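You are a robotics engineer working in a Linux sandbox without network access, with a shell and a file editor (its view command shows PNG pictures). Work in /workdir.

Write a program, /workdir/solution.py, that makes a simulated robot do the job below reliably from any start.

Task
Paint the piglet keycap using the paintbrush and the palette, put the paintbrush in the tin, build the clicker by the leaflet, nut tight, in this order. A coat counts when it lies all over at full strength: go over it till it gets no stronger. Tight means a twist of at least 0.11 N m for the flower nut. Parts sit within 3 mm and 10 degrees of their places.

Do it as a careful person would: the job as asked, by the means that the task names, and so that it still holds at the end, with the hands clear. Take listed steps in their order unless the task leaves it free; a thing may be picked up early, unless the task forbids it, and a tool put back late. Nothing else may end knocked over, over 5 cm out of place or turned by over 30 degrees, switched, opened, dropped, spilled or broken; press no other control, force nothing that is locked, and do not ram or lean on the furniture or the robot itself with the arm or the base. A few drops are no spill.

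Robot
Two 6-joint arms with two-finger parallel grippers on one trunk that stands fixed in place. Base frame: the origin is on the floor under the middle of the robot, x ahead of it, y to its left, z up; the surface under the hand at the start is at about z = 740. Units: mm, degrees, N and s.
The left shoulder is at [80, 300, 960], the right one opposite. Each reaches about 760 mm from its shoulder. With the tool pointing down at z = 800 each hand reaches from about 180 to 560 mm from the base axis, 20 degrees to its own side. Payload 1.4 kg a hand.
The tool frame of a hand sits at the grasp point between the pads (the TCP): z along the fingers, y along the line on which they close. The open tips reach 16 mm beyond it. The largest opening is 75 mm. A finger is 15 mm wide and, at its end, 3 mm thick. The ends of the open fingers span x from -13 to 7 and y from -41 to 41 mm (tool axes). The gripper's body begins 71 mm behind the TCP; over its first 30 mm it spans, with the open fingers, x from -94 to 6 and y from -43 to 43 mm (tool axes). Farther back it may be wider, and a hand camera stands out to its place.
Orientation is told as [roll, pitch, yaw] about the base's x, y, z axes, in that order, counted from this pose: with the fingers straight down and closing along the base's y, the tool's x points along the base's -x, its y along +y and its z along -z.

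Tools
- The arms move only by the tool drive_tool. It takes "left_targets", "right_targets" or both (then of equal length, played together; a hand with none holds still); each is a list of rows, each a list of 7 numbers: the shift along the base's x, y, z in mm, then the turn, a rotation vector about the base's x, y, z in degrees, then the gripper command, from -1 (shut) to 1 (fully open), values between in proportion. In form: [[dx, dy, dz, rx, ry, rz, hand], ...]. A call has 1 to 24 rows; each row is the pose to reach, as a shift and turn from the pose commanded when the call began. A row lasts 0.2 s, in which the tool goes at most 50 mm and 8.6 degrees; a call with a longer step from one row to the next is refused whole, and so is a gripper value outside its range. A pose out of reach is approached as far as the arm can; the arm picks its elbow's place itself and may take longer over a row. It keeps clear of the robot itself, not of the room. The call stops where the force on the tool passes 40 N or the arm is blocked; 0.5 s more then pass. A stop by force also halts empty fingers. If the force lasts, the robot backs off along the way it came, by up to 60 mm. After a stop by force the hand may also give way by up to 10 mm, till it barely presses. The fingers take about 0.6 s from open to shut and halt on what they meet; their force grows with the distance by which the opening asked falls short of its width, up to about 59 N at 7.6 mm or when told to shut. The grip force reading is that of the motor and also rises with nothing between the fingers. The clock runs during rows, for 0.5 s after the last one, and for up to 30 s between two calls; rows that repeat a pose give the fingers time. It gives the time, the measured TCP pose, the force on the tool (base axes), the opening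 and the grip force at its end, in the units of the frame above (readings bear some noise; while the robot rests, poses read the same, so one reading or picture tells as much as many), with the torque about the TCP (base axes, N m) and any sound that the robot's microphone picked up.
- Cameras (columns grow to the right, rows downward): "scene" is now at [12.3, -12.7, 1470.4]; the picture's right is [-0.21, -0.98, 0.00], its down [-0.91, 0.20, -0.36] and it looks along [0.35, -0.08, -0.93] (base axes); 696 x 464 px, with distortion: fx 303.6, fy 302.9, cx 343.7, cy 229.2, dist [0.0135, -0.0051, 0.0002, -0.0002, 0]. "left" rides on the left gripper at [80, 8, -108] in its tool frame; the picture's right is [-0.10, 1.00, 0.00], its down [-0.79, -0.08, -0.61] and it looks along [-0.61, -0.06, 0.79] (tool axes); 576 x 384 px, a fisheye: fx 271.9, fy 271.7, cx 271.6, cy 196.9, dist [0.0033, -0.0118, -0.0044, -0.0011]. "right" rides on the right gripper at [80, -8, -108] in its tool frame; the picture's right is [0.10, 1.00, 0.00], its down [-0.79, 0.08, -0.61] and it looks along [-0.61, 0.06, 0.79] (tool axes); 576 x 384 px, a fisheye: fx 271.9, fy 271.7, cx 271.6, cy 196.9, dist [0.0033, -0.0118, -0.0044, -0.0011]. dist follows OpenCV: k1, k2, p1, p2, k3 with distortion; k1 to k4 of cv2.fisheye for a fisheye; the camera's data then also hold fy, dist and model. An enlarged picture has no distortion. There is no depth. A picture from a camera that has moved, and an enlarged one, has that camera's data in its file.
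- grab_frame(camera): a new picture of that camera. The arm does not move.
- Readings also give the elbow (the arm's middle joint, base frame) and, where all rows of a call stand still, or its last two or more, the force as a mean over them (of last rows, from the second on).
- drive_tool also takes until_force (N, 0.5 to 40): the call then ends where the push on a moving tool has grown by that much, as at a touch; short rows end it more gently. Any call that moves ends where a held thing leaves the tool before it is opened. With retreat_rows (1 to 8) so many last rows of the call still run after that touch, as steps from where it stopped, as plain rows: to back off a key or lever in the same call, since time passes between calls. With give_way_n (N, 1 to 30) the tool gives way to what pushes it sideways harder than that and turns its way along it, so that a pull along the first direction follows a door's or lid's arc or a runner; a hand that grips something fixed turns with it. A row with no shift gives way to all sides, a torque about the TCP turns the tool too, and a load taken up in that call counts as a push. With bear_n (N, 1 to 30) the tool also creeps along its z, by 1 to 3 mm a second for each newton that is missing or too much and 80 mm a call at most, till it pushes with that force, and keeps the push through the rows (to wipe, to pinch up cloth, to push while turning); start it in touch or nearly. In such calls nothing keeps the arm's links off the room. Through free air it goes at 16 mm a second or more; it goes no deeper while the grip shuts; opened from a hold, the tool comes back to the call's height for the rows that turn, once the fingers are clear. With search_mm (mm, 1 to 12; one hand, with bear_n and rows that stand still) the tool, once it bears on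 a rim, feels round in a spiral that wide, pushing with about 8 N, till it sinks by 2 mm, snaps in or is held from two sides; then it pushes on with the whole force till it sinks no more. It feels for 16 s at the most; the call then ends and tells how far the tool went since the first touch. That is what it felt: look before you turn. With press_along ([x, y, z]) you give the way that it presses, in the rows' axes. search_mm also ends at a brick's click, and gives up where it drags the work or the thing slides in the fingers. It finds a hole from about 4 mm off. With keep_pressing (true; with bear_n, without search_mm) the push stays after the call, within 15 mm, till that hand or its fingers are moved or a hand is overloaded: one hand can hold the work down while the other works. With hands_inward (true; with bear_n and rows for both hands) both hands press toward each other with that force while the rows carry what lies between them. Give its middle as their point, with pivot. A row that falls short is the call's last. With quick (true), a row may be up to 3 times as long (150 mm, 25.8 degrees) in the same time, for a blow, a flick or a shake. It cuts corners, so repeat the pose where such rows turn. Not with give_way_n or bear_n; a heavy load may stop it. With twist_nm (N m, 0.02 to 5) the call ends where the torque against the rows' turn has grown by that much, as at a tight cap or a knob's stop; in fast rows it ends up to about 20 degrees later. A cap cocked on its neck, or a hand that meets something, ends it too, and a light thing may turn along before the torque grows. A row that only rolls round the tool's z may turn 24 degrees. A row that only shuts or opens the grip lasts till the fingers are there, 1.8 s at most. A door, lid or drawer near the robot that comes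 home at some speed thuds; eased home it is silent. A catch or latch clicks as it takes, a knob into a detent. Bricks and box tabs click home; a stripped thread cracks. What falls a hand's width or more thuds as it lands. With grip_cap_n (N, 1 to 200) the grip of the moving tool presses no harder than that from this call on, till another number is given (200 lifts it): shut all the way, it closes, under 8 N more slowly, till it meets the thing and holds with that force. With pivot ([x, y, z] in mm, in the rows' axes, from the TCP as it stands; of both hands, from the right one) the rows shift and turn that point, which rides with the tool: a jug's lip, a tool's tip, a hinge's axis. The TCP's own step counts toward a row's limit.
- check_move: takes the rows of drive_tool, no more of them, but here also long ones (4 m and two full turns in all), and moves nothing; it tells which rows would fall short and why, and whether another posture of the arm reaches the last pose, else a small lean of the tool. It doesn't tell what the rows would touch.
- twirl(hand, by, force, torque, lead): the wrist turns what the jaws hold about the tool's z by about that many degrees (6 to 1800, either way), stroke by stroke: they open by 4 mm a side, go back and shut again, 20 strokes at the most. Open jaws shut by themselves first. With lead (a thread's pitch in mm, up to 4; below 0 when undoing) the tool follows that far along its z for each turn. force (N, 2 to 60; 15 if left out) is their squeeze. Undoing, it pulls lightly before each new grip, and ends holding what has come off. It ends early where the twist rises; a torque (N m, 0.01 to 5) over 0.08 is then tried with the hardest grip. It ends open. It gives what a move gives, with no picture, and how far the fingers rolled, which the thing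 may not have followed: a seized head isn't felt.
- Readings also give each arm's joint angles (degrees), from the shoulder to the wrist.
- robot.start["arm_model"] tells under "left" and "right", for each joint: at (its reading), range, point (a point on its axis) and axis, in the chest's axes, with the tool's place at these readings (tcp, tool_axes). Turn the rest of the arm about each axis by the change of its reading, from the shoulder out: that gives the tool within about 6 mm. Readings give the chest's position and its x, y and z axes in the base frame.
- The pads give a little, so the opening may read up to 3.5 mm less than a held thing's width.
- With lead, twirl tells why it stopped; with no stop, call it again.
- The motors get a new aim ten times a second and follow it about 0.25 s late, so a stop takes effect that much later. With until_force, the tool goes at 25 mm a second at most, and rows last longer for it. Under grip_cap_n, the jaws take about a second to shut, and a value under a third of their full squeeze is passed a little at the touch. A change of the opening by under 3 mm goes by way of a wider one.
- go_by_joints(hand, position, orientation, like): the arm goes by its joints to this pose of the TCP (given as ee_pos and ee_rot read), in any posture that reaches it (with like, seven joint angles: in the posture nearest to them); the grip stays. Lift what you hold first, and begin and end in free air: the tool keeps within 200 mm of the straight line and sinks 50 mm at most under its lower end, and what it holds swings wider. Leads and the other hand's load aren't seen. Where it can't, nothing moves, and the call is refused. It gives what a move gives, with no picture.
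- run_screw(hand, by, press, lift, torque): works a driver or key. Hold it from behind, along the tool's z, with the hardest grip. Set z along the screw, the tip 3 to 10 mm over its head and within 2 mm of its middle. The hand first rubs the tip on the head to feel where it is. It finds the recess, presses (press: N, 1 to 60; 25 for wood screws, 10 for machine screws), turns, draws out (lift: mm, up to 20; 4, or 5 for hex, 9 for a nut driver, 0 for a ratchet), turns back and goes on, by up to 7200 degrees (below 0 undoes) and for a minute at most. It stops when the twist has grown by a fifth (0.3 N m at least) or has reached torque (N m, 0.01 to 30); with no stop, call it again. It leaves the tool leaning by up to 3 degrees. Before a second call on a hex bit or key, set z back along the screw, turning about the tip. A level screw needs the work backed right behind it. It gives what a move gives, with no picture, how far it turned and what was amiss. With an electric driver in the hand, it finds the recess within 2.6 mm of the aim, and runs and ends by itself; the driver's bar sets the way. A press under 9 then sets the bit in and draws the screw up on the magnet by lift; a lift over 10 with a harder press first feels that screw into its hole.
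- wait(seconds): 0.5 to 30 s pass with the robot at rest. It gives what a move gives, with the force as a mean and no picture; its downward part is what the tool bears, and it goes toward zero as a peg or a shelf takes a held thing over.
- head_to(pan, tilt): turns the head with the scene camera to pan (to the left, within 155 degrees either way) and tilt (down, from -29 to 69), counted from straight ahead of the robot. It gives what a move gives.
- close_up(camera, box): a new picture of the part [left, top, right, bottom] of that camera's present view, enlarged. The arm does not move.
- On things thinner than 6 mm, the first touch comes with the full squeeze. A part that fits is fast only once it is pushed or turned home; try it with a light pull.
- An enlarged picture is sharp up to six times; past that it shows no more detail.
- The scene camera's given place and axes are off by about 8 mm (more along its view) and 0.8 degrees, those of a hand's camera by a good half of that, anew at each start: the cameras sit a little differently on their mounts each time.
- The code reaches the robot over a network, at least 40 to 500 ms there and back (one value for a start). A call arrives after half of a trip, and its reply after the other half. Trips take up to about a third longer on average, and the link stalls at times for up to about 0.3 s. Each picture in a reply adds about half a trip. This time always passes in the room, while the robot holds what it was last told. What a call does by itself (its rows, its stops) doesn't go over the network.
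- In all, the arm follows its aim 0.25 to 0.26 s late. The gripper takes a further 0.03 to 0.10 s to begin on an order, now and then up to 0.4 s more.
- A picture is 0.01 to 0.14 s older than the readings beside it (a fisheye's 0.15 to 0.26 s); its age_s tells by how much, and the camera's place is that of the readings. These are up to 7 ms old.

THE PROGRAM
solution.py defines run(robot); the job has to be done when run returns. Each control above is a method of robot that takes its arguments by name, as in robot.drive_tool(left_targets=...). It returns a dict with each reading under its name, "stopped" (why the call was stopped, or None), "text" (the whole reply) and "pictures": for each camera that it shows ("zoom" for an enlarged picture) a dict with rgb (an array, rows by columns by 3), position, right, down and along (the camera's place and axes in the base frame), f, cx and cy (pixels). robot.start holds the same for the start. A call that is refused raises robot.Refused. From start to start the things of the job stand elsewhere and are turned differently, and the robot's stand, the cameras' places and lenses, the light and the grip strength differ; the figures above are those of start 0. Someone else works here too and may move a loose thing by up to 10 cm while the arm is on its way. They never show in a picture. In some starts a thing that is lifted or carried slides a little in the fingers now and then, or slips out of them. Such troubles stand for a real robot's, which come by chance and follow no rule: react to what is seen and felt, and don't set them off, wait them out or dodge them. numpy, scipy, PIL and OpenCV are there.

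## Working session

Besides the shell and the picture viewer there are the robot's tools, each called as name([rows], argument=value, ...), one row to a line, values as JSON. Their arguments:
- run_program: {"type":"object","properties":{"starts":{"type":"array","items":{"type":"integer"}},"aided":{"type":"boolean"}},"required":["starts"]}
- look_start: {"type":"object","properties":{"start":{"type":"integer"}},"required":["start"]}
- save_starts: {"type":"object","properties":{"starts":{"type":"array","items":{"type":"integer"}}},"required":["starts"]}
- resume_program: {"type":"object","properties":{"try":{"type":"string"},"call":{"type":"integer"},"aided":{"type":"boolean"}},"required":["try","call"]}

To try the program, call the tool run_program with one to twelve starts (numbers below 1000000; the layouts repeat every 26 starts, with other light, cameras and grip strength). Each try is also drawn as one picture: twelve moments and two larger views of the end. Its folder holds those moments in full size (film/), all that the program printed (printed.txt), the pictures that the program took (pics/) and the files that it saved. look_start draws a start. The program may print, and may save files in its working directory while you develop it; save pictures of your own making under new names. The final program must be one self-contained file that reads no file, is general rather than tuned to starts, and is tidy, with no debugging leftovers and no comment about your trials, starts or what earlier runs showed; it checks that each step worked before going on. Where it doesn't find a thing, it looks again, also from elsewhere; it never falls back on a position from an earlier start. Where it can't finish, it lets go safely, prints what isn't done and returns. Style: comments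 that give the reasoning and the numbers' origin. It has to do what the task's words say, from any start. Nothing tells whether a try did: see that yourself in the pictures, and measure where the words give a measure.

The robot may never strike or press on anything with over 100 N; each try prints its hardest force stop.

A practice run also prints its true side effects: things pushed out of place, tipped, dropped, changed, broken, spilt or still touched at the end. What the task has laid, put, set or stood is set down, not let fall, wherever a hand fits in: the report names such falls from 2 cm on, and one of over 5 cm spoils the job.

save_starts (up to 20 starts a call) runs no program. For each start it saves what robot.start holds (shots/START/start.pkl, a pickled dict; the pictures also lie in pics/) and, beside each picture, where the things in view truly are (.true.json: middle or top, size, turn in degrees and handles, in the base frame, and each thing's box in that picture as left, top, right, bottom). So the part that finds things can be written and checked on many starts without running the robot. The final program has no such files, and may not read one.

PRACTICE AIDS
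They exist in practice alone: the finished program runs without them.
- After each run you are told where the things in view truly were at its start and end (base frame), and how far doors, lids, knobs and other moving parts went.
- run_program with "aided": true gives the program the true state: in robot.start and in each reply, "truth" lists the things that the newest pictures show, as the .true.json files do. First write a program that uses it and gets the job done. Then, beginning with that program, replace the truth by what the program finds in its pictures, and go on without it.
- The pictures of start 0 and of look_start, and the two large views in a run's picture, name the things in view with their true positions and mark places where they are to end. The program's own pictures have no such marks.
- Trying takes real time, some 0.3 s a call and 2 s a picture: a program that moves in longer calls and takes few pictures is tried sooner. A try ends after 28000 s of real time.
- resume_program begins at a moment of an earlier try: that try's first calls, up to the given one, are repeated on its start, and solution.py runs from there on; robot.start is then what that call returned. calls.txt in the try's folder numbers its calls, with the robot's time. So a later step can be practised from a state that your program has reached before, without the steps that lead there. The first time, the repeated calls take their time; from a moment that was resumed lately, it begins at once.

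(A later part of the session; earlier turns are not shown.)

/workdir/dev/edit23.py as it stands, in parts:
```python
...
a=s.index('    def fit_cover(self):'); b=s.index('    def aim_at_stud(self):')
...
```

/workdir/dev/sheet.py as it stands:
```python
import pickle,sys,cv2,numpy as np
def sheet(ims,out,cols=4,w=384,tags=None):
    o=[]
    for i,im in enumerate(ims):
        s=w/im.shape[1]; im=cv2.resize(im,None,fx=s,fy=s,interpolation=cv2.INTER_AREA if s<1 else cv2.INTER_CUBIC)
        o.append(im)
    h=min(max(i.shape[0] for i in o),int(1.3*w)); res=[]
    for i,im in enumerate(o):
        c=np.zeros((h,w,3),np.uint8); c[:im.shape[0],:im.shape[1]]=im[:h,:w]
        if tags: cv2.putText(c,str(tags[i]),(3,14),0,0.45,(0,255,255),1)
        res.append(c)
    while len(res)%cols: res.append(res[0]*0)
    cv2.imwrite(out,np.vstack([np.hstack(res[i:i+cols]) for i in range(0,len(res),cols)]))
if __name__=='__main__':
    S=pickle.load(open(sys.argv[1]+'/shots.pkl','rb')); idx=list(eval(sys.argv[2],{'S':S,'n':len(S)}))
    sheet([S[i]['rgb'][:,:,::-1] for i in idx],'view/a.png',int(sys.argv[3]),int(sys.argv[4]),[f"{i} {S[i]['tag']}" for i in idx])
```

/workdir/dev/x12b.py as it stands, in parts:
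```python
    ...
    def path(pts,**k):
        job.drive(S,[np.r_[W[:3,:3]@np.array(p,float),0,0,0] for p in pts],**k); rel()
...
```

run_program(starts=[222,223,224,225,226,227,228,229,230,231,232,233], aided=false)

```text
start 222: the program ran to its end; ended at 1217 s after 665 calls; force stops 0; side effects: none; picture: runs/071_start222/film.png
truly, at the start (base frame, mm): paintbrush middle [369.0, -217.0, 762.0], turned -3.0 degrees; piglet keycap middle [279.0, 148.0, 747.0], turned -94.0 degrees; palette middle [522.0, -306.0, 745.0], turned 14.0 degrees; tin top [282.0, -212.0, 744.0], turned -91.0 degrees; clicker base middle [313.0, 25.0, 759.0], turned 25.0 degrees; clicker cover middle [426.0, 330.0, 744.0], turned -93.0 degrees; hen keycap middle [356.0, 392.0, 747.0], turned 101.0 degrees; cow keycap middle [376.0, 180.0, 747.0], turned 98.0 degrees; panda keycap middle [436.0, 174.0, 747.0], turned -98.0 degrees; brush rest middle [369.0, -222.0, 752.0], turned -93.0 degrees; tin middle [282.0, -212.0, 749.0], turned -91.0 degrees; leaflet middle [609.0, 136.0, 873.0], turned -93.0 degrees; fourth switch stem middle [346.0, 40.0, 774.0], slid to -0.0 (shut 0.0, open 3.0); third switch stem middle [311.0, 24.0, 774.0], slid to -0.0 (shut 0.0, open 3.0); second switch stem middle [277.0, 8.0, 774.0], slid to -0.0 (shut 0.0, open 3.0); first switch stem middle [242.0, -8.0, 774.0], slid to -0.0 (shut 0.0, open 3.0)
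truly, at the end (base frame, mm): paintbrush middle [283.0, -213.0, 749.0], turned -1.0 degrees; piglet keycap middle [302.0, 438.0, 747.0], turned 0.0 degrees; palette middle [523.0, -306.0, 745.0], turned 14.0 degrees; tin top [282.0, -212.0, 744.0], turned -91.0 degrees; clicker base middle [373.0, 54.0, 759.0], turned -46.0 degrees; clicker cover middle [372.0, 54.0, 762.0], turned -46.0 degrees; flower nut middle [429.0, -27.0, 779.0], turned 169.0 degrees; hen keycap middle [356.0, 392.0, 747.0], turned 101.0 degrees; cow keycap middle [376.0, 180.0, 747.0], turned 98.0 degrees; panda keycap middle [436.0, 174.0, 747.0], turned -98.0 degrees; brush rest middle [370.0, -222.0, 752.0], turned -93.0 degrees; tin middle [282.0, -212.0, 749.0], turned -91.0 degrees
truly, parts that move: fourth switch stem slides from 0 (shut) to 3 (open) mm: -0 at the start, -0 to -0 on the way, -0 at the end; third switch stem slides from 0 (shut) to 3 (open) mm: -0 at the start, -0 to -0 on the way, -0 at the end; second switch stem slides from 0 (shut) to 3 (open) mm: -0 at the start, -0 to -0 on the way, -0 at the end; first switch stem slides from 0 (shut) to 3 (open) mm: -0 at the start, -0 to -0 on the way, -0 at the end
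put the nut on: the nut has missed the stud
put the nut on: the nut has not stayed on its seat
put the nut on: the nut is nowhere to be seen
put the nut on: the nut is nowhere to be seen
put the nut on: the nut is nowhere to be seen
put the nut on: the nut is nowhere to be seen
put the nut on: the nut is nowhere to be seen
put the nut on: the nut is nowhere to be seen
Not done: put the nut on; tighten the nut; click the hen on; click the cow on; click the panda on; click the piglet on; take the hands away

start 223: the program ran to its end; ended at 1673 s after 791 calls; force stops 0; side effects: none; picture: runs/071_start223/film.png
truly, at the start (base frame, mm): paintbrush middle [462.0, -240.0, 762.0], turned 0.0 degrees; piglet keycap middle [531.0, 110.0, 747.0], turned 22.0 degrees; palette middle [555.0, -182.0, 745.0], turned 71.0 degrees; tin top [375.0, -264.0, 744.0], turned -98.0 degrees; clicker base middle [459.0, -35.0, 759.0], turned 18.0 degrees; clicker cover middle [617.0, 365.0, 744.0], turned -79.0 degrees; flower nut middle [389.0, 326.0, 747.0], turned -96.0 degrees; hen keycap middle [378.0, 178.0, 747.0], turned -123.0 degrees; cow keycap middle [539.0, 184.0, 747.0], turned -157.0 degrees; panda keycap middle [322.0, 239.0, 747.0], turned -83.0 degrees; tin middle [375.0, -264.0, 749.0], turned -98.0 degrees; brush rest middle [463.0, -245.0, 752.0], turned -90.0 degrees; first switch stem middle [385.0, -59.0, 774.0], slid to -0.0 (shut 0.0, open 3.0); second switch stem middle [421.0, -47.0, 774.0], slid to -0.0 (shut 0.0, open 3.0); third switch stem middle [457.0, -36.0, 774.0], slid to -0.0 (shut 0.0, open 3.0); fourth switch stem middle [493.0, -24.0, 774.0], slid to -0.0 (shut 0.0, open 3.0)
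truly, at the end (base frame, mm): paintbrush middle [376.0, -265.0, 749.0], turned -8.0 degrees; piglet keycap middle [344.0, 80.0, 781.0], turned 105.0 degrees; palette middle [555.0, -182.0, 745.0], turned 71.0 degrees; tin top [375.0, -264.0, 744.0], turned -98.0 degrees; clicker base middle [354.0, 45.0, 759.0], turned 105.0 degrees; clicker cover middle [353.0, 45.0, 762.0], turned 105.0 degrees; flower nut middle [332.0, 127.0, 774.0], turned -99.0 degrees; hen keycap middle [374.0, -30.0, 781.0], turned 105.0 degrees; cow keycap middle [364.0, 6.0, 781.0], turned 105.0 degrees; panda keycap middle [354.0, 43.0, 781.0], turned 105.0 degrees; tin middle [375.0, -264.0, 749.0], turned -98.0 degrees; brush rest middle [462.0, -245.0, 752.0], turned -90.0 degrees
truly, parts that move: first switch stem slides from 0 (shut) to 3 (open) mm: -0 at the start, -0 to 3 on the way, -0 at the end; second switch stem slides from 0 (shut) to 3 (open) mm: -0 at the start, -0 to 3 on the way, -0 at the end; third switch stem slides from 0 (shut) to 3 (open) mm: -0 at the start, -0 to 3 on the way, -0 at the end; fourth switch stem slides from 0 (shut) to 3 (open) mm: -0 at the start, -0 to 3 on the way, -0 at the end
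paint the piglet's first wall: the piglet is not where it was
Done.

start 224: the program ran to its end; ended at 1401 s after 758 calls; force stops 0; side effects: none; picture: runs/071_start224/film.png
truly, at the start (base frame, mm): paintbrush middle [410.0, -240.0, 762.0], turned -7.0 degrees; piglet keycap middle [395.0, 86.0, 747.0], turned -108.0 degrees; palette middle [509.0, -231.0, 745.0], turned -72.0 degrees; tin top [300.0, -273.0, 744.0], turned -93.0 degrees; clicker base middle [297.0, 21.0, 759.0], turned 111.0 degrees; clicker cover middle [337.0, 364.0, 744.0], turned -75.0 degrees; flower nut middle [422.0, 360.0, 747.0], turned -48.0 degrees; hen keycap middle [497.0, 279.0, 747.0], turned -63.0 degrees; cow keycap middle [473.0, 54.0, 747.0], turned 148.0 degrees; panda keycap middle [400.0, 153.0, 747.0], turned 87.0 degrees; brush rest middle [410.0, -245.0, 752.0], turned -97.0 degrees; tin middle [300.0, -273.0, 749.0], turned -93.0 degrees; first switch stem middle [325.0, -52.0, 774.0], slid to -0.0 (shut 0.0, open 3.0); fourth switch stem middle [284.0, 55.0, 774.0], slid to -0.0 (shut 0.0, open 3.0); third switch stem middle [298.0, 19.0, 774.0], slid to -0.0 (shut 0.0, open 3.0); second switch stem middle [311.0, -16.0, 774.0], slid to -0.0 (shut 0.0, open 3.0)
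truly, at the end (base frame, mm): paintbrush middle [293.0, -274.0, 748.0], turned -2.0 degrees; piglet keycap middle [289.0, 56.0, 781.0], turned 110.0 degrees; palette middle [509.0, -231.0, 745.0], turned -72.0 degrees; tin top [296.0, -272.0, 744.0], turned -92.0 degrees; clicker base middle [301.0, 22.0, 759.0], turned 110.0 degrees; clicker cover middle [300.0, 22.0, 762.0], turned 110.0 degrees; flower nut middle [272.0, 102.0, 774.0], turned -111.0 degrees; hen keycap middle [327.0, -51.0, 781.0], turned 110.0 degrees; cow keycap middle [314.0, -16.0, 781.0], turned 109.0 degrees; panda keycap middle [302.0, 20.0, 781.0], turned 110.0 degrees; tin middle [296.0, -272.0, 749.0], turned -92.0 degrees; brush rest middle [409.0, -245.0, 752.0], turned -97.0 degrees
truly, parts that move: first switch stem slides from 0 (shut) to 3 (open) mm: -0 at the start, -0 to 3 on the way, -0 at the end; fourth switch stem slides from 0 (shut) to 3 (open) mm: -0 at the start, -0 to 3 on the way, -0 at the end; third switch stem slides from 0 (shut) to 3 (open) mm: -0 at the start, -0 to 3 on the way, -0 at the end; second switch stem slides from 0 (shut) to 3 (open) mm: -0 at the start, -0 to 3 on the way, -0 at the end
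Done.

start 225: the program ran to its end; ended at 1372 s after 759 calls; force stops 0; side effects: none; picture: runs/071_start225/film.png
truly, at the start (base frame, mm): paintbrush middle [427.0, -259.0, 762.0], turned -3.0 degrees; piglet keycap middle [306.0, 18.0, 747.0], turned -51.0 degrees; palette middle [580.0, -356.0, 745.0], turned -37.0 degrees; tin top [265.0, -238.0, 744.0], turned -97.0 degrees; clicker base middle [450.0, -11.0, 759.0], turned 108.0 degrees; clicker cover middle [576.0, 333.0, 744.0], turned -122.0 degrees; flower nut middle [388.0, 238.0, 747.0], turned -5.0 degrees; hen keycap middle [276.0, 233.0, 747.0], turned -64.0 degrees; cow keycap middle [483.0, 198.0, 747.0], turned 21.0 degrees; panda keycap middle [360.0, 124.0, 747.0], turned 13.0 degrees; brush rest middle [427.0, -264.0, 752.0], turned -93.0 degrees; tin middle [265.0, -238.0, 749.0], turned -97.0 degrees; first switch stem middle [474.0, -85.0, 774.0], slid to -0.0 (shut 0.0, open 3.0); second switch stem middle [462.0, -49.0, 774.0], slid to -0.0 (shut 0.0, open 3.0); fourth switch stem middle [439.0, 23.0, 774.0], slid to -0.0 (shut 0.0, open 3.0); third switch stem middle [451.0, -13.0, 774.0], slid to -0.0 (shut 0.0, open 3.0)
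truly, at the end (base frame, mm): paintbrush middle [265.0, -239.0, 749.0], turned -6.0 degrees; piglet keycap middle [406.0, 81.0, 781.0], turned 44.0 degrees; palette middle [581.0, -356.0, 745.0], turned -38.0 degrees; tin top [260.0, -236.0, 744.0], turned -96.0 degrees; clicker base middle [380.0, 56.0, 759.0], turned 44.0 degrees; clicker cover middle [379.0, 55.0, 762.0], turned 44.0 degrees; flower nut middle [441.0, 116.0, 774.0], turned -18.0 degrees; hen keycap middle [324.0, 2.0, 781.0], turned 44.0 degrees; cow keycap middle [351.0, 28.0, 781.0], turned 44.0 degrees; panda keycap middle [378.0, 55.0, 781.0], turned 44.0 degrees; tin middle [260.0, -236.0, 749.0], turned -96.0 degrees; brush rest middle [428.0, -264.0, 752.0], turned -94.0 degrees
truly, parts that move: first switch stem slides from 0 (shut) to 3 (open) mm: -0 at the start, -0 to 3 on the way, -0 at the end; second switch stem slides from 0 (shut) to 3 (open) mm: -0 at the start, -0 to 3 on the way, -0 at the end; fourth switch stem slides from 0 (shut) to 3 (open) mm: -0 at the start, -0 to 3 on the way, -0 at the end; third switch stem slides from 0 (shut) to 3 (open) mm: -0 at the start, -0 to 3 on the way, -0 at the end
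Done.

start 226: the program ran to its end; ended at 1412 s after 806 calls; force stops 0; side effects: none; picture: runs/071_start226/film.png
truly, at the start (base frame, mm): paintbrush middle [357.0, -230.0, 762.0], turned 3.0 degrees; piglet keycap middle [372.0, -70.0, 747.0], turned 85.0 degrees; palette middle [482.0, -375.0, 745.0], turned -104.0 degrees; tin top [271.0, -365.0, 744.0], turned -95.0 degrees; clicker base middle [256.0, -11.0, 759.0], turned 87.0 degrees; clicker cover middle [504.0, 272.0, 744.0], turned 97.0 degrees; flower nut middle [434.0, 256.0, 747.0], turned -5.0 degrees; hen keycap middle [394.0, 145.0, 747.0], turned -65.0 degrees; cow keycap middle [479.0, -63.0, 747.0], turned -17.0 degrees; panda keycap middle [329.0, 74.0, 747.0], turned -44.0 degrees; brush rest middle [358.0, -235.0, 752.0], turned -87.0 degrees; tin middle [271.0, -365.0, 749.0], turned -95.0 degrees; first switch stem middle [251.0, -89.0, 774.0], slid to -0.0 (shut 0.0, open 3.0); second switch stem middle [254.0, -51.0, 774.0], slid to -0.0 (shut 0.0, open 3.0); leaflet middle [626.0, -70.0, 873.0], turned -87.0 degrees; fourth switch stem middle [258.0, 25.0, 774.0], slid to -0.0 (shut 0.0, open 3.0)
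truly, at the end (base frame, mm): paintbrush middle [263.0, -367.0, 749.0], turned -6.0 degrees; piglet keycap middle [260.0, 26.0, 781.0], turned 86.0 degrees; palette middle [482.0, -375.0, 745.0], turned -104.0 degrees; tin top [266.0, -364.0, 744.0], turned -95.0 degrees; clicker base middle [257.0, -10.0, 759.0], turned 86.0 degrees; clicker cover middle [257.0, -9.0, 762.0], turned 86.0 degrees; flower nut middle [263.0, 75.0, 774.0], turned -121.0 degrees; hen keycap middle [252.0, -87.0, 781.0], turned 86.0 degrees; cow keycap middle [254.0, -49.0, 781.0], turned 86.0 degrees; panda keycap middle [257.0, -11.0, 781.0], turned 86.0 degrees; tin middle [266.0, -364.0, 749.0], turned -95.0 degrees; brush rest middle [356.0, -235.0, 752.0], turned -86.0 degrees
truly, parts that move: first switch stem slides from 0 (shut) to 3 (open) mm: -0 at the start, -0 to 3 on the way, -0 at the end; second switch stem slides from 0 (shut) to 3 (open) mm: -0 at the start, -0 to -0 on the way, -0 at the end; fourth switch stem slides from 0 (shut) to 3 (open) mm: -0 at the start, -0 to -0 on the way, -0 at the end; third switch stem slides from 0 (shut) to 3 (open) mm: -0 at the start, -0 to -0 on the way, -0 at the end
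paint the piglet's first wall: the piglet is not where it was
put the nut on: the nut has missed the stud
Done.

start 227: the program ran to its end; ended at 1356 s after 706 calls; force stops 0; side effects: none; picture: runs/071_start227/film.png
truly, at the start (base frame, mm): paintbrush middle [369.0, -339.0, 762.0], turned 6.0 degrees; piglet keycap middle [360.0, 98.0, 747.0], turned 33.0 degrees; palette middle [463.0, -219.0, 745.0], turned 89.0 degrees; tin top [276.0, -300.0, 744.0], turned -96.0 degrees; clicker base middle [443.0, -14.0, 759.0], turned -87.0 degrees; clicker cover middle [524.0, 234.0, 744.0], turned -171.0 degrees; flower nut middle [377.0, 184.0, 747.0], turned 144.0 degrees; hen keycap middle [268.0, 247.0, 747.0], turned -87.0 degrees; cow keycap middle [280.0, 47.0, 747.0], turned -65.0 degrees; panda keycap middle [316.0, 159.0, 747.0], turned 35.0 degrees; brush rest middle [370.0, -344.0, 752.0], turned -84.0 degrees; tin middle [276.0, -300.0, 749.0], turned -96.0 degrees; first switch stem middle [439.0, 64.0, 774.0], slid to -0.0 (shut 0.0, open 3.0); fourth switch stem middle [445.0, -50.0, 774.0], slid to -0.0 (shut 0.0, open 3.0); second switch stem middle [441.0, 26.0, 774.0], slid to -0.0 (shut 0.0, open 3.0); leaflet middle [630.0, -98.0, 873.0], turned -89.0 degrees
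truly, at the end (base frame, mm): paintbrush middle [275.0, -299.0, 749.0], turned -5.0 degrees; piglet keycap middle [401.0, 95.0, 781.0], turned 59.0 degrees; palette middle [463.0, -219.0, 745.0], turned 89.0 degrees; tin top [274.0, -300.0, 744.0], turned -96.0 degrees; clicker base middle [383.0, 64.0, 759.0], turned 60.0 degrees; clicker cover middle [383.0, 64.0, 762.0], turned 60.0 degrees; flower nut middle [426.0, 137.0, 774.0], turned 4.0 degrees; hen keycap middle [343.0, -3.0, 781.0], turned 60.0 degrees; cow keycap middle [362.0, 30.0, 781.0], turned 59.0 degrees; panda keycap middle [382.0, 62.0, 781.0], turned 60.0 degrees; brush rest middle [370.0, -343.0, 752.0], turned -84.0 degrees; tin middle [274.0, -300.0, 749.0], turned -96.0 degrees
truly, parts that move: first switch stem slides from 0 (shut) to 3 (open) mm: -0 at the start, -0 to 3 on the way, -0 at the end; fourth switch stem slides from 0 (shut) to 3 (open) mm: -0 at the start, -0 to 3 on the way, -0 at the end; second switch stem slides from 0 (shut) to 3 (open) mm: -0 at the start, -0 to -0 on the way, -0 at the end; third switch stem slides from 0 (shut) to 3 (open) mm: -0 at the start, -0 to 3 on the way, -0 at the end
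Done.

start 228: the program ran to its end; ended at 1301 s after 746 calls; force stops 0; side effects: none; picture: runs/071_start228/film.png
truly, at the start (base frame, mm): paintbrush middle [361.0, -269.0, 762.0], turned 8.0 degrees; piglet keycap middle [291.0, 107.0, 747.0], turned -67.0 degrees; palette middle [474.0, -334.0, 745.0], turned 89.0 degrees; tin top [282.0, -215.0, 744.0], turned -89.0 degrees; clicker base middle [345.0, -36.0, 759.0], turned 3.0 degrees; clicker cover middle [533.0, 313.0, 744.0], turned 174.0 degrees; flower nut middle [249.0, 247.0, 747.0], turned 143.0 degrees; hen keycap middle [432.0, 190.0, 747.0], turned 154.0 degrees; cow keycap middle [382.0, 50.0, 747.0], turned -87.0 degrees; panda keycap middle [408.0, 135.0, 747.0], turned -72.0 degrees; brush rest middle [362.0, -274.0, 752.0], turned -82.0 degrees; tin middle [282.0, -215.0, 749.0], turned -89.0 degrees; fourth switch stem middle [381.0, -34.0, 774.0], slid to -0.0 (shut 0.0, open 3.0); third switch stem middle [343.0, -36.0, 774.0], slid to -0.0 (shut 0.0, open 3.0); second switch stem middle [305.0, -38.0, 774.0], slid to -0.0 (shut 0.0, open 3.0); first switch stem middle [267.0, -40.0, 774.0], slid to -0.0 (shut 0.0, open 3.0)
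truly, at the end (base frame, mm): paintbrush middle [290.0, -214.0, 748.0], turned 1.0 degrees; piglet keycap middle [328.0, 104.0, 781.0], turned 87.0 degrees; palette middle [474.0, -334.0, 745.0], turned 90.0 degrees; tin top [286.0, -214.0, 744.0], turned -89.0 degrees; clicker base middle [326.0, 68.0, 759.0], turned 87.0 degrees; clicker cover middle [327.0, 68.0, 762.0], turned 87.0 degrees; flower nut middle [331.0, 153.0, 774.0], turned 7.0 degrees; hen keycap middle [322.0, -10.0, 781.0], turned 86.0 degrees; cow keycap middle [324.0, 28.0, 781.0], turned 87.0 degrees; panda keycap middle [326.0, 66.0, 781.0], turned 87.0 degrees; brush rest middle [362.0, -274.0, 752.0], turned -82.0 degrees; tin middle [286.0, -214.0, 749.0], turned -89.0 degrees
truly, parts that move: fourth switch stem slides from 0 (shut) to 3 (open) mm: -0 at the start, -0 to 3 on the way, -0 at the end; third switch stem slides from 0 (shut) to 3 (open) mm: -0 at the start, -0 to 3 on the way, -0 at the end; second switch stem slides from 0 (shut) to 3 (open) mm: -0 at the start, -0 to 3 on the way, -0 at the end; first switch stem slides from 0 (shut) to 3 (open) mm: -0 at the start, -0 to 3 on the way, -0 at the end
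Done.

start 229: the program ran to its end; ended at 1576 s after 708 calls; force stops 0; side effects: none; picture: runs/071_start229/film.png
truly, at the start (base frame, mm): paintbrush middle [552.0, -197.0, 762.0], turned 3.0 degrees; piglet keycap middle [424.0, 190.0, 747.0], turned -119.0 degrees; palette middle [666.0, -218.0, 745.0], turned 95.0 degrees; tin top [346.0, -198.0, 744.0], turned -89.0 degrees; clicker base middle [425.0, -6.0, 759.0], turned -10.0 degrees; clicker cover middle [556.0, 368.0, 744.0], turned -89.0 degrees; flower nut middle [352.0, 332.0, 747.0], turned 135.0 degrees; hen keycap middle [559.0, 179.0, 747.0], turned -82.0 degrees; cow keycap middle [490.0, 250.0, 747.0], turned 50.0 degrees; panda keycap middle [447.0, 370.0, 747.0], turned -137.0 degrees; tin middle [346.0, -198.0, 749.0], turned -89.0 degrees; brush rest middle [553.0, -202.0, 752.0], turned -87.0 degrees; fourth switch stem middle [460.0, -12.0, 774.0], slid to -0.0 (shut 0.0, open 3.0); third switch stem middle [423.0, -6.0, 774.0], slid to -0.0 (shut 0.0, open 3.0); second switch stem middle [386.0, 1.0, 774.0], slid to -0.0 (shut 0.0, open 3.0); first switch stem middle [348.0, 7.0, 774.0], slid to -0.0 (shut 0.0, open 3.0)
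truly, at the end (base frame, mm): paintbrush middle [347.0, -200.0, 749.0], turned 0.0 degrees; piglet keycap middle [385.0, 107.0, 781.0], turned 73.0 degrees; palette middle [667.0, -218.0, 745.0], turned 95.0 degrees; tin top [346.0, -198.0, 744.0], turned -89.0 degrees; clicker base middle [374.0, 73.0, 759.0], turned 73.0 degrees; clicker cover middle [374.0, 72.0, 762.0], turned 73.0 degrees; flower nut middle [399.0, 154.0, 774.0], turned 53.0 degrees; hen keycap middle [351.0, -2.0, 781.0], turned 73.0 degrees; cow keycap middle [363.0, 35.0, 781.0], turned 73.0 degrees; panda keycap middle [374.0, 71.0, 781.0], turned 72.0 degrees; tin middle [346.0, -198.0, 749.0], turned -89.0 degrees; fourth switch stem middle [385.0, 107.0, 774.0], slid to -0.0 (shut 0.0, open 3.0)
truly, parts that move: fourth switch stem slides from 0 (shut) to 3 (open) mm: -0 at the start, -0 to 3 on the way, -0 at the end; third switch stem slides from 0 (shut) to 3 (open) mm: -0 at the start, -0 to 3 on the way, -0 at the end; second switch stem slides from 0 (shut) to 3 (open) mm: -0 at the start, -0 to 3 on the way, -0 at the end; first switch stem slides from 0 (shut) to 3 (open) mm: -0 at the start, -0 to 3 on the way, -0 at the end
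Done.

start 230: the program ran to its end; ended at 1278 s after 733 calls; force stops 0; side effects: none; picture: runs/071_start230/film.png
truly, at the start (base frame, mm): paintbrush middle [434.0, -300.0, 762.0], turned -1.0 degrees; piglet keycap middle [382.0, 51.0, 747.0], turned -93.0 degrees; palette middle [515.0, -276.0, 745.0], turned -97.0 degrees; tin top [339.0, -380.0, 744.0], turned -91.0 degrees; clicker base middle [372.0, -50.0, 759.0], turned 19.0 degrees; clicker cover middle [514.0, 164.0, 744.0], turned 86.0 degrees; flower nut middle [452.0, 197.0, 747.0], turned -87.0 degrees; hen keycap middle [354.0, 224.0, 747.0], turned -170.0 degrees; cow keycap middle [524.0, 1.0, 747.0], turned -9.0 degrees; panda keycap middle [361.0, 127.0, 747.0], turned -119.0 degrees; brush rest middle [435.0, -305.0, 752.0], turned -91.0 degrees; tin middle [339.0, -380.0, 749.0], turned -91.0 degrees; second switch stem middle [334.0, -63.0, 774.0], slid to -0.0 (shut 0.0, open 3.0); first switch stem middle [298.0, -76.0, 774.0], slid to -0.0 (shut 0.0, open 3.0); third switch stem middle [370.0, -51.0, 774.0], slid to -0.0 (shut 0.0, open 3.0); fourth switch stem middle [406.0, -38.0, 774.0], slid to -0.0 (shut 0.0, open 3.0)
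truly, at the end (base frame, mm): paintbrush middle [332.0, -380.0, 748.0], turned -2.0 degrees; piglet keycap middle [400.0, -1.0, 781.0], turned -106.0 degrees; palette middle [515.0, -275.0, 745.0], turned -97.0 degrees; tin top [334.0, -379.0, 744.0], turned -91.0 degrees; clicker base middle [409.0, 34.0, 759.0], turned -105.0 degrees; clicker cover middle [410.0, 33.0, 762.0], turned -105.0 degrees; flower nut middle [387.0, -48.0, 774.0], turned -125.0 degrees; hen keycap middle [430.0, 109.0, 781.0], turned -106.0 degrees; cow keycap middle [420.0, 73.0, 781.0], turned -105.0 degrees; panda keycap middle [410.0, 36.0, 781.0], turned -106.0 degrees; tin middle [334.0, -379.0, 749.0], turned -91.0 degrees; brush rest middle [435.0, -305.0, 752.0], turned -91.0 degrees
truly, parts that move: second switch stem slides from 0 (shut) to 3 (open) mm: -0 at the start, -0 to 3 on the way, -0 at the end; first switch stem slides from 0 (shut) to 3 (open) mm: -0 at the start, -0 to 3 on the way, -0 at the end; third switch stem slides from 0 (shut) to 3 (open) mm: -0 at the start, -0 to 3 on the way, -0 at the end; fourth switch stem slides from 0 (shut) to 3 (open) mm: -0 at the start, -0 to 3 on the way, -0 at the end
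Done.

start 231: the program ran to its end; ended at 1428 s after 800 calls; force stops 0; side effects: none; picture: runs/071_start231/film.png
truly, at the start (base frame, mm): paintbrush middle [412.0, -391.0, 762.0], turned -2.0 degrees; piglet keycap middle [360.0, -69.0, 747.0], turned -110.0 degrees; palette middle [501.0, -342.0, 745.0], turned -103.0 degrees; tin top [323.0, -372.0, 744.0], turned -81.0 degrees; clicker base middle [433.0, -163.0, 759.0], turned -161.0 degrees; clicker cover middle [516.0, 102.0, 744.0], turned -94.0 degrees; flower nut middle [371.0, 156.0, 747.0], turned 166.0 degrees; hen keycap middle [437.0, 39.0, 747.0], turned 116.0 degrees; cow keycap middle [453.0, -53.0, 747.0], turned -25.0 degrees; panda keycap middle [290.0, -63.0, 747.0], turned 159.0 degrees; fourth switch stem middle [399.0, -175.0, 774.0], slid to -0.0 (shut 0.0, open 3.0); brush rest middle [413.0, -396.0, 752.0], turned -92.0 degrees; tin middle [323.0, -372.0, 749.0], turned -81.0 degrees; third switch stem middle [435.0, -162.0, 774.0], slid to -0.0 (shut 0.0, open 3.0); second switch stem middle [471.0, -150.0, 774.0], slid to -0.0 (shut 0.0, open 3.0); first switch stem middle [507.0, -138.0, 774.0], slid to -0.0 (shut 0.0, open 3.0)
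truly, at the end (base frame, mm): paintbrush middle [323.0, -372.0, 749.0], turned 9.0 degrees; piglet keycap middle [324.0, -127.0, 781.0], turned -122.0 degrees; palette middle [501.0, -342.0, 745.0], turned -103.0 degrees; tin top [323.0, -372.0, 744.0], turned -81.0 degrees; clicker base middle [343.0, -97.0, 759.0], turned -122.0 degrees; clicker cover middle [343.0, -97.0, 762.0], turned -122.0 degrees; flower nut middle [298.0, -169.0, 774.0], turned 85.0 degrees; hen keycap middle [384.0, -31.0, 781.0], turned -122.0 degrees; cow keycap middle [364.0, -63.0, 781.0], turned -122.0 degrees; panda keycap middle [344.0, -95.0, 781.0], turned -123.0 degrees; tin middle [323.0, -372.0, 749.0], turned -81.0 degrees; brush rest middle [414.0, -394.0, 752.0], turned -92.0 degrees; fourth switch stem middle [324.0, -127.0, 774.0], slid to -0.0 (shut 0.0, open 3.0)
truly, parts that move: fourth switch stem slides from 0 (shut) to 3 (open) mm: -0 at the start, -0 to 3 on the way, -0 at the end; third switch stem slides from 0 (shut) to 3 (open) mm: -0 at the start, -0 to 3 on the way, -0 at the end; second switch stem slides from 0 (shut) to 3 (open) mm: -0 at the start, -0 to 3 on the way, -0 at the end; first switch stem slides from 0 (shut) to 3 (open) mm: -0 at the start, -0 to 3 on the way, -0 at the end
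click the piglet on: the piglet is not where it was
Done.

start 232: the program ran to its end; ended at 1354 s after 707 calls; force stops 0; side effects: none; picture: runs/071_start232/film.png
truly, at the start (base frame, mm): paintbrush middle [456.0, -296.0, 762.0], turned 18.0 degrees; piglet keycap middle [518.0, 20.0, 747.0], turned -109.0 degrees; palette middle [555.0, -361.0, 745.0], turned 87.0 degrees; tin top [360.0, -299.0, 744.0], turned -94.0 degrees; clicker base middle [418.0, -126.0, 759.0], turned 0.0 degrees; clicker cover middle [676.0, 233.0, 744.0], turned -160.0 degrees; flower nut middle [572.0, 336.0, 747.0], turned -76.0 degrees; hen keycap middle [451.0, 178.0, 747.0], turned 170.0 degrees; cow keycap middle [572.0, -26.0, 747.0], turned 168.0 degrees; panda keycap middle [402.0, 242.0, 747.0], turned 90.0 degrees; tin middle [360.0, -299.0, 749.0], turned -94.0 degrees; brush rest middle [458.0, -300.0, 752.0], turned -72.0 degrees; second switch stem middle [378.0, -126.0, 774.0], slid to -0.0 (shut 0.0, open 3.0); third switch stem middle [416.0, -126.0, 774.0], slid to -0.0 (shut 0.0, open 3.0); first switch stem middle [340.0, -127.0, 774.0], slid to -0.0 (shut 0.0, open 3.0); fourth switch stem middle [454.0, -126.0, 774.0], slid to -0.0 (shut 0.0, open 3.0)
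truly, at the end (base frame, mm): paintbrush middle [356.0, -299.0, 749.0], turned -4.0 degrees; piglet keycap middle [430.0, 64.0, 781.0], turned 58.0 degrees; palette middle [555.0, -361.0, 745.0], turned 87.0 degrees; tin top [356.0, -298.0, 744.0], turned -93.0 degrees; clicker base middle [412.0, 34.0, 759.0], turned 58.0 degrees; clicker cover middle [412.0, 33.0, 762.0], turned 58.0 degrees; flower nut middle [456.0, 106.0, 774.0], turned 31.0 degrees; hen keycap middle [370.0, -33.0, 781.0], turned 58.0 degrees; cow keycap middle [390.0, -1.0, 781.0], turned 59.0 degrees; panda keycap middle [410.0, 32.0, 781.0], turned 58.0 degrees; tin middle [356.0, -298.0, 749.0], turned -93.0 degrees; brush rest middle [458.0, -300.0, 752.0], turned -72.0 degrees
truly, parts that move: second switch stem slides from 0 (shut) to 3 (open) mm: -0 at the start, -0 to 3 on the way, -0 at the end; third switch stem slides from 0 (shut) to 3 (open) mm: -0 at the start, -0 to 3 on the way, -0 at the end; first switch stem slides from 0 (shut) to 3 (open) mm: -0 at the start, -0 to 3 on the way, -0 at the end; fourth switch stem slides from 0 (shut) to 3 (open) mm: -0 at the start, -0 to 3 on the way, -0 at the end
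Done.

start 233: the program ran to its end; ended at 1251 s after 670 calls; force stops 0; side effects: none; picture: runs/071_start233/film.png
truly, at the start (base frame, mm): paintbrush middle [385.0, -336.0, 762.0], turned 28.0 degrees; piglet keycap middle [383.0, 106.0, 747.0], turned -23.0 degrees; palette middle [410.0, -93.0, 745.0], turned -26.0 degrees; tin top [267.0, -255.0, 744.0], turned -94.0 degrees; clicker base middle [306.0, 28.0, 759.0], turned -169.0 degrees; clicker cover middle [473.0, 226.0, 744.0], turned -80.0 degrees; flower nut middle [343.0, 368.0, 747.0], turned -42.0 degrees; hen keycap middle [350.0, 240.0, 747.0], turned 10.0 degrees; cow keycap middle [361.0, 183.0, 747.0], turned -88.0 degrees; panda keycap middle [299.0, 140.0, 747.0], turned 128.0 degrees; brush rest middle [387.0, -340.0, 752.0], turned -62.0 degrees; tin middle [267.0, -255.0, 749.0], turned -94.0 degrees; first switch stem middle [383.0, 42.0, 774.0], slid to -0.0 (shut 0.0, open 3.0); second switch stem middle [345.0, 35.0, 774.0], slid to -0.0 (shut 0.0, open 3.0); third switch stem middle [308.0, 28.0, 774.0], slid to -0.0 (shut 0.0, open 3.0); fourth switch stem middle [271.0, 21.0, 774.0], slid to -0.0 (shut 0.0, open 3.0)
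truly, at the end (base frame, mm): paintbrush middle [260.0, -255.0, 748.0], turned -4.0 degrees; piglet keycap middle [361.0, 78.0, 781.0], turned 61.0 degrees; palette middle [410.0, -93.0, 745.0], turned -26.0 degrees; tin top [263.0, -254.0, 744.0], turned -94.0 degrees; clicker base middle [344.0, 46.0, 759.0], turned 60.0 degrees; clicker cover middle [343.0, 46.0, 762.0], turned 61.0 degrees; flower nut middle [386.0, 120.0, 774.0], turned -102.0 degrees; hen keycap middle [305.0, -22.0, 781.0], turned 61.0 degrees; cow keycap middle [324.0, 11.0, 781.0], turned 60.0 degrees; panda keycap middle [343.0, 44.0, 781.0], turned 61.0 degrees; brush rest middle [387.0, -340.0, 752.0], turned -62.0 degrees; tin middle [263.0, -254.0, 749.0], turned -94.0 degrees
truly, parts that move: first switch stem slides from 0 (shut) to 3 (open) mm: -0 at the start, -0 to 3 on the way, -0 at the end; second switch stem slides from 0 (shut) to 3 (open) mm: -0 at the start, -0 to 3 on the way, -0 at the end; third switch stem slides from 0 (shut) to 3 (open) mm: -0 at the start, -0 to 3 on the way, -0 at the end; fourth switch stem slides from 0 (shut) to 3 (open) mm: -0 at the start, -0 to 3 on the way, -0 at the end
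Done.
```

```bash
cd /workdir; grep -n '' runs/071_start222/calls.txt | sed -n '470,600p' | cut -c1-150 | awk 'NR%1==0' | head -130; ls runs/071_start222/pics | tail -n 150 | grep png | tr '\n' ' '
```

```text
470:470 901.8 s drive_tool
471:471 905.5 s drive_tool
472:472 906.7 s drive_tool
473:473 910.3 s drive_tool
474:474 911.5 s drive_tool
475:475 915.1 s drive_tool
476:476 916.3 s drive_tool
477:477 919.9 s drive_tool
478:478 921.1 s drive_tool
479:479 922.9 s drive_tool
480:480 924.8 s drive_tool
481:481 925.0 s grab_frame
482:482 926.6 s drive_tool
483:483 926.9 s close_up
484:484 927.4 s grab_frame
485:485 927.9 s close_up
486:486 930.0 s drive_tool
487:487 932.1 s drive_tool
488:488 934.3 s drive_tool
489:489 936.5 s drive_tool
490:490 938.8 s drive_tool
491:491 941.5 s drive_tool
492:492 942.7 s drive_tool
493:493 946.3 s drive_tool
494:494 947.6 s drive_tool
495:495 951.1 s drive_tool
496:496 952.4 s drive_tool
497:497 956.0 s drive_tool
498:498 956.3 s close_up
499:499 957.9 s drive_tool
500:500 959.6 s drive_tool
501:501 959.9 s close_up
502:502 961.7 s drive_tool
503:503 962.0 s grab_frame
504:504 962.5 s close_up
505:505 964.3 s drive_tool
506:506 964.6 s close_up
507:507 965.1 s close_up
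508:508 966.9 s drive_tool
509:509 967.2 s close_up
510:510 972.0 s drive_tool
511:511 972.3 s grab_frame
512:512 972.9 s close_up
513:513 973.4 s close_up
514:514 973.9 s close_up
515:515 978.0 s drive_tool
516:516 978.2 s grab_frame
517:517 980.5 s drive_tool
518:518 980.8 s grab_frame
519:519 985.0 s drive_tool
520:520 988.8 s drive_tool
521:521 989.1 s grab_frame
522:522 989.5 s close_up
523:523 991.8 s drive_tool
524:524 992.1 s grab_frame
525:525 996.3 s drive_tool
526:526 998.8 s drive_tool
527:527 999.1 s grab_frame
528:528 999.5 s close_up
529:529 1001.5 s drive_tool
530:530 1001.9 s grab_frame
531:531 1004.7 s drive_tool
532:532 1007.2 s drive_tool
533:533 1007.5 s grab_frame
534:534 1009.5 s drive_tool
535:535 1009.9 s grab_frame
536:536 1012.8 s drive_tool
537:537 1013.1 s grab_frame
538:538 1013.7 s close_up
539:539 1014.2 s close_up
540:540 1014.7 s close_up
541:541 1018.9 s drive_tool
542:542 1019.2 s grab_frame
543:543 1021.1 s drive_tool
544:544 1021.5 s grab_frame
545:545 1025.7 s drive_tool
546:546 1029.6 s drive_tool
547:547 1029.9 s grab_frame
548:548 1030.3 s close_up
549:549 1032.5 s drive_tool
550:550 1032.9 s grab_frame
551:551 1037.1 s drive_tool
552:552 1039.5 s drive_tool
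553:553 1039.8 s grab_frame
554:554 1040.3 s close_up
555:555 1040.8 s close_up
556:556 1042.8 s drive_tool
557:557 1043.1 s grab_frame
558:558 1046.0 s drive_tool
559:559 1048.4 s drive_tool
560:560 1048.7 s grab_frame
561:561 1050.7 s drive_tool
562:562 1051.0 s grab_frame
563:563 1054.1 s drive_tool
564:564 1054.4 s grab_frame
565:565 1055.0 s close_up
566:566 1055.5 s close_up
567:567 1056.1 s close_up
568:568 1060.2 s drive_tool
569:569 1060.5 s grab_frame
570:570 1062.7 s drive_tool
571:571 1063.1 s grab_frame
572:572 1067.3 s drive_tool
573:573 1071.1 s drive_tool
574:574 1071.5 s grab_frame
575:575 1072.0 s close_up
576:576 1074.2 s drive_tool
577:577 1074.5 s grab_frame
578:578 1078.8 s drive_tool
579:579 1081.2 s drive_tool
580:580 1081.6 s grab_frame
581:581 1082.1 s close_up
582:582 1084.1 s drive_tool
583:583 1084.4 s grab_frame
584:584 1087.2 s drive_tool
585:585 1089.7 s drive_tool
586:586 1090.0 s grab_frame
587:587 1092.0 s drive_tool
588:588 1092.3 s grab_frame
589:589 1095.3 s drive_tool
590:590 1095.6 s grab_frame
591:591 1096.1 s close_up
592:592 1096.6 s close_up
593:593 1097.1 s close_up
594:594 1101.0 s drive_tool
595:595 1101.4 s grab_frame
596:596 1103.6 s drive_tool
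597:597 1103.9 s grab_frame
598:598 1108.1 s drive_tool
599:599 1111.9 s drive_tool
578_right.png 581_left.png 582_zoom.png 584_left.png 587_right.png 589_right.png 591_scene.png 592_zoom.png 593_zoom.png 594_zoom.png 596_left.png 598_left.png 601_right.png 602_zoom.png 604_right.png 607_left.png 608_zoom.png 609_zoom.png 611_left.png 614_right.png 616_right.png 618_scene.png 619_zoom.png 620_zoom.png 621_zoom.png 623_left.png 625_left.png 628_right.png 629_zoom.png 631_right.png 634_left.png 635_zoom.png 637_left.png 640_right.png 642_right.png 644_scene.png 645_zoom.png 646_zoom.png 647_zoom.png 649_left.png 651_left.png 654_right.png 656_right.png 659_left.png 660_zoom.png 662_left.png 665_right.png 667_right.png 669_scene.png 670_zoom.png 671_zoom.png 672_zoom.png 674_left.png 676_left.png 679_right.png 681_right.png 684_left.png 685_zoom.png 687_left.png 690_right.png 692_right.png 694_scene.png 695_zoom.png 696_zoom.png 697_zoom.png 699_left.png 701_left.png 704_right.png 706_right.png 709_left.png 710_zoom.png 711_zoom.png 713_left.png 716_right.png 718_right.png 
```

View /workdir/runs/071_start222/film.png

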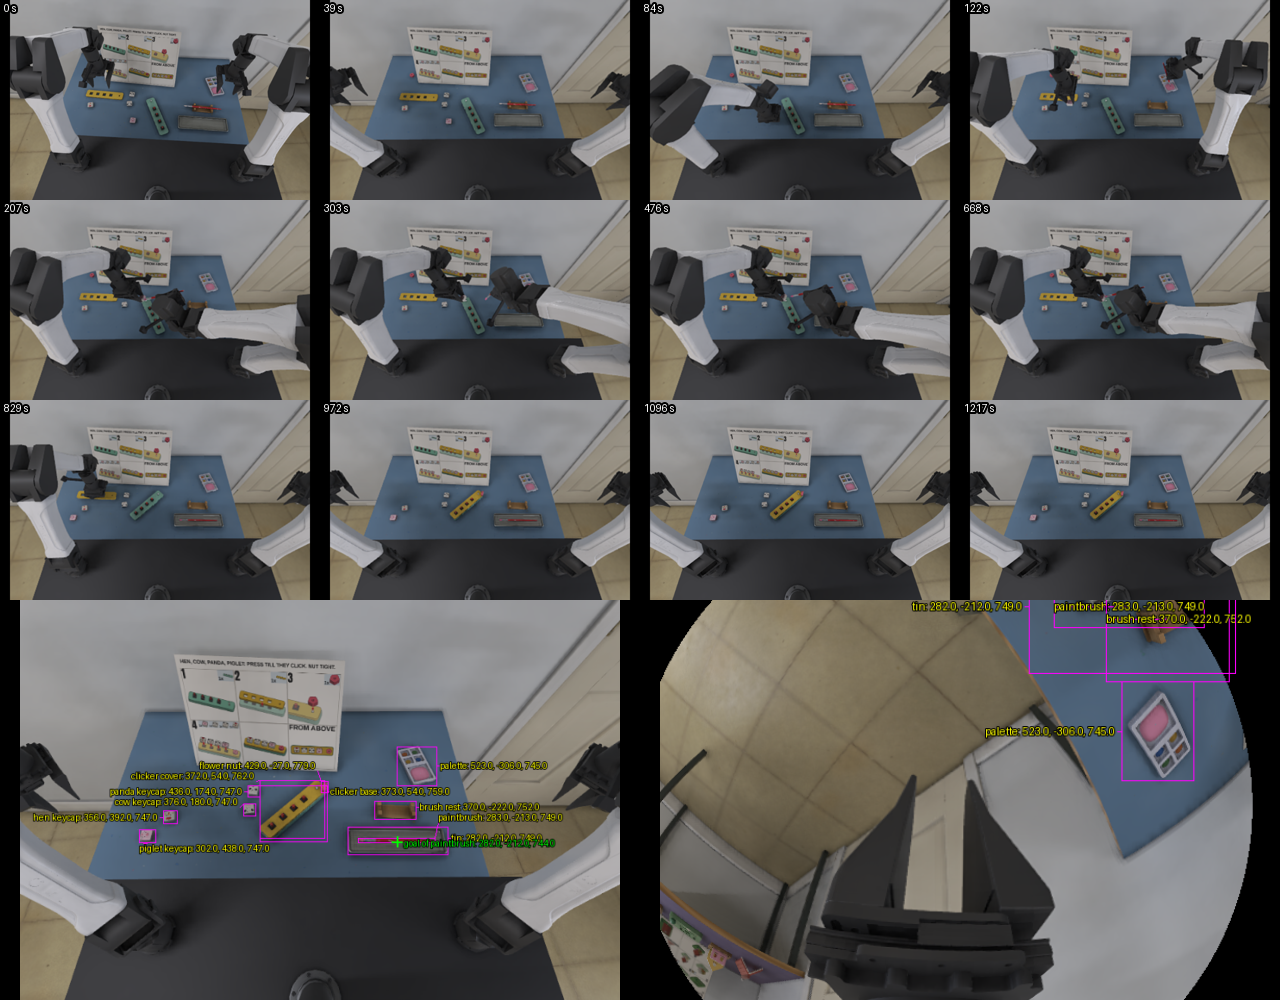

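```bash
cd /workdir; ls runs/071_start222/pics | grep png | awk -F_ '$1>=500 && $1<=570' | tr '\n' ' '; grep -n '' runs/071_start222/calls.txt | sed -n '448,470p' | tr '\n' ';'; python3 - <<'EOF'
import sys,glob,cv2,os
sys.path.insert(0,'/workdir/dev')
from sheet import sheet
fs=[f for f in sorted(glob.glob('/workdir/runs/071_start222/pics/*.png')) if 512<=int(os.path.basename(f)[:3])<=568]
print(len(fs))
fs=fs[-24:]
sheet([cv2.imread(f) for f in fs],'/workdir/view/a.png',6,330,[os.path.basename(f)[:-4] for f in fs])
EOF
```

```text
501_zoom.png 503_zoom.png 509_zoom.png 512_left.png 514_zoom.png 515_left.png 516_zoom.png 534_left.png 536_zoom.png 537_left.png 538_zoom.png 551_zoom.png 554_zoom.png 556_left.png 557_zoom.png 559_zoom.png 560_zoom.png 562_zoom.png 565_scene.png 566_zoom.png 567_zoom.png 568_zoom.png 570_left.png 448:448 861.9 s drive_tool;449:449 866.1 s drive_tool;450:450 866.4 s close_up;451:451 868.5 s drive_tool;452:452 868.8 s close_up;453:453 871.2 s drive_tool;454:454 873.7 s drive_tool;455:455 875.6 s drive_tool;456:456 877.8 s drive_tool;457:457 878.0 s close_up;458:458 884.3 s drive_tool;459:459 885.5 s drive_tool;460:460 885.8 s grab_frame;461:461 887.4 s drive_tool;462:462 887.7 s close_up;463:463 888.2 s grab_frame;464:464 888.7 s close_up;465:465 890.7 s drive_tool;466:466 892.8 s drive_tool;467:467 895.7 s drive_tool;468:468 897.0 s drive_tool;469:469 900.6 s drive_tool;470:470 901.8 s drive_tool;19
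```

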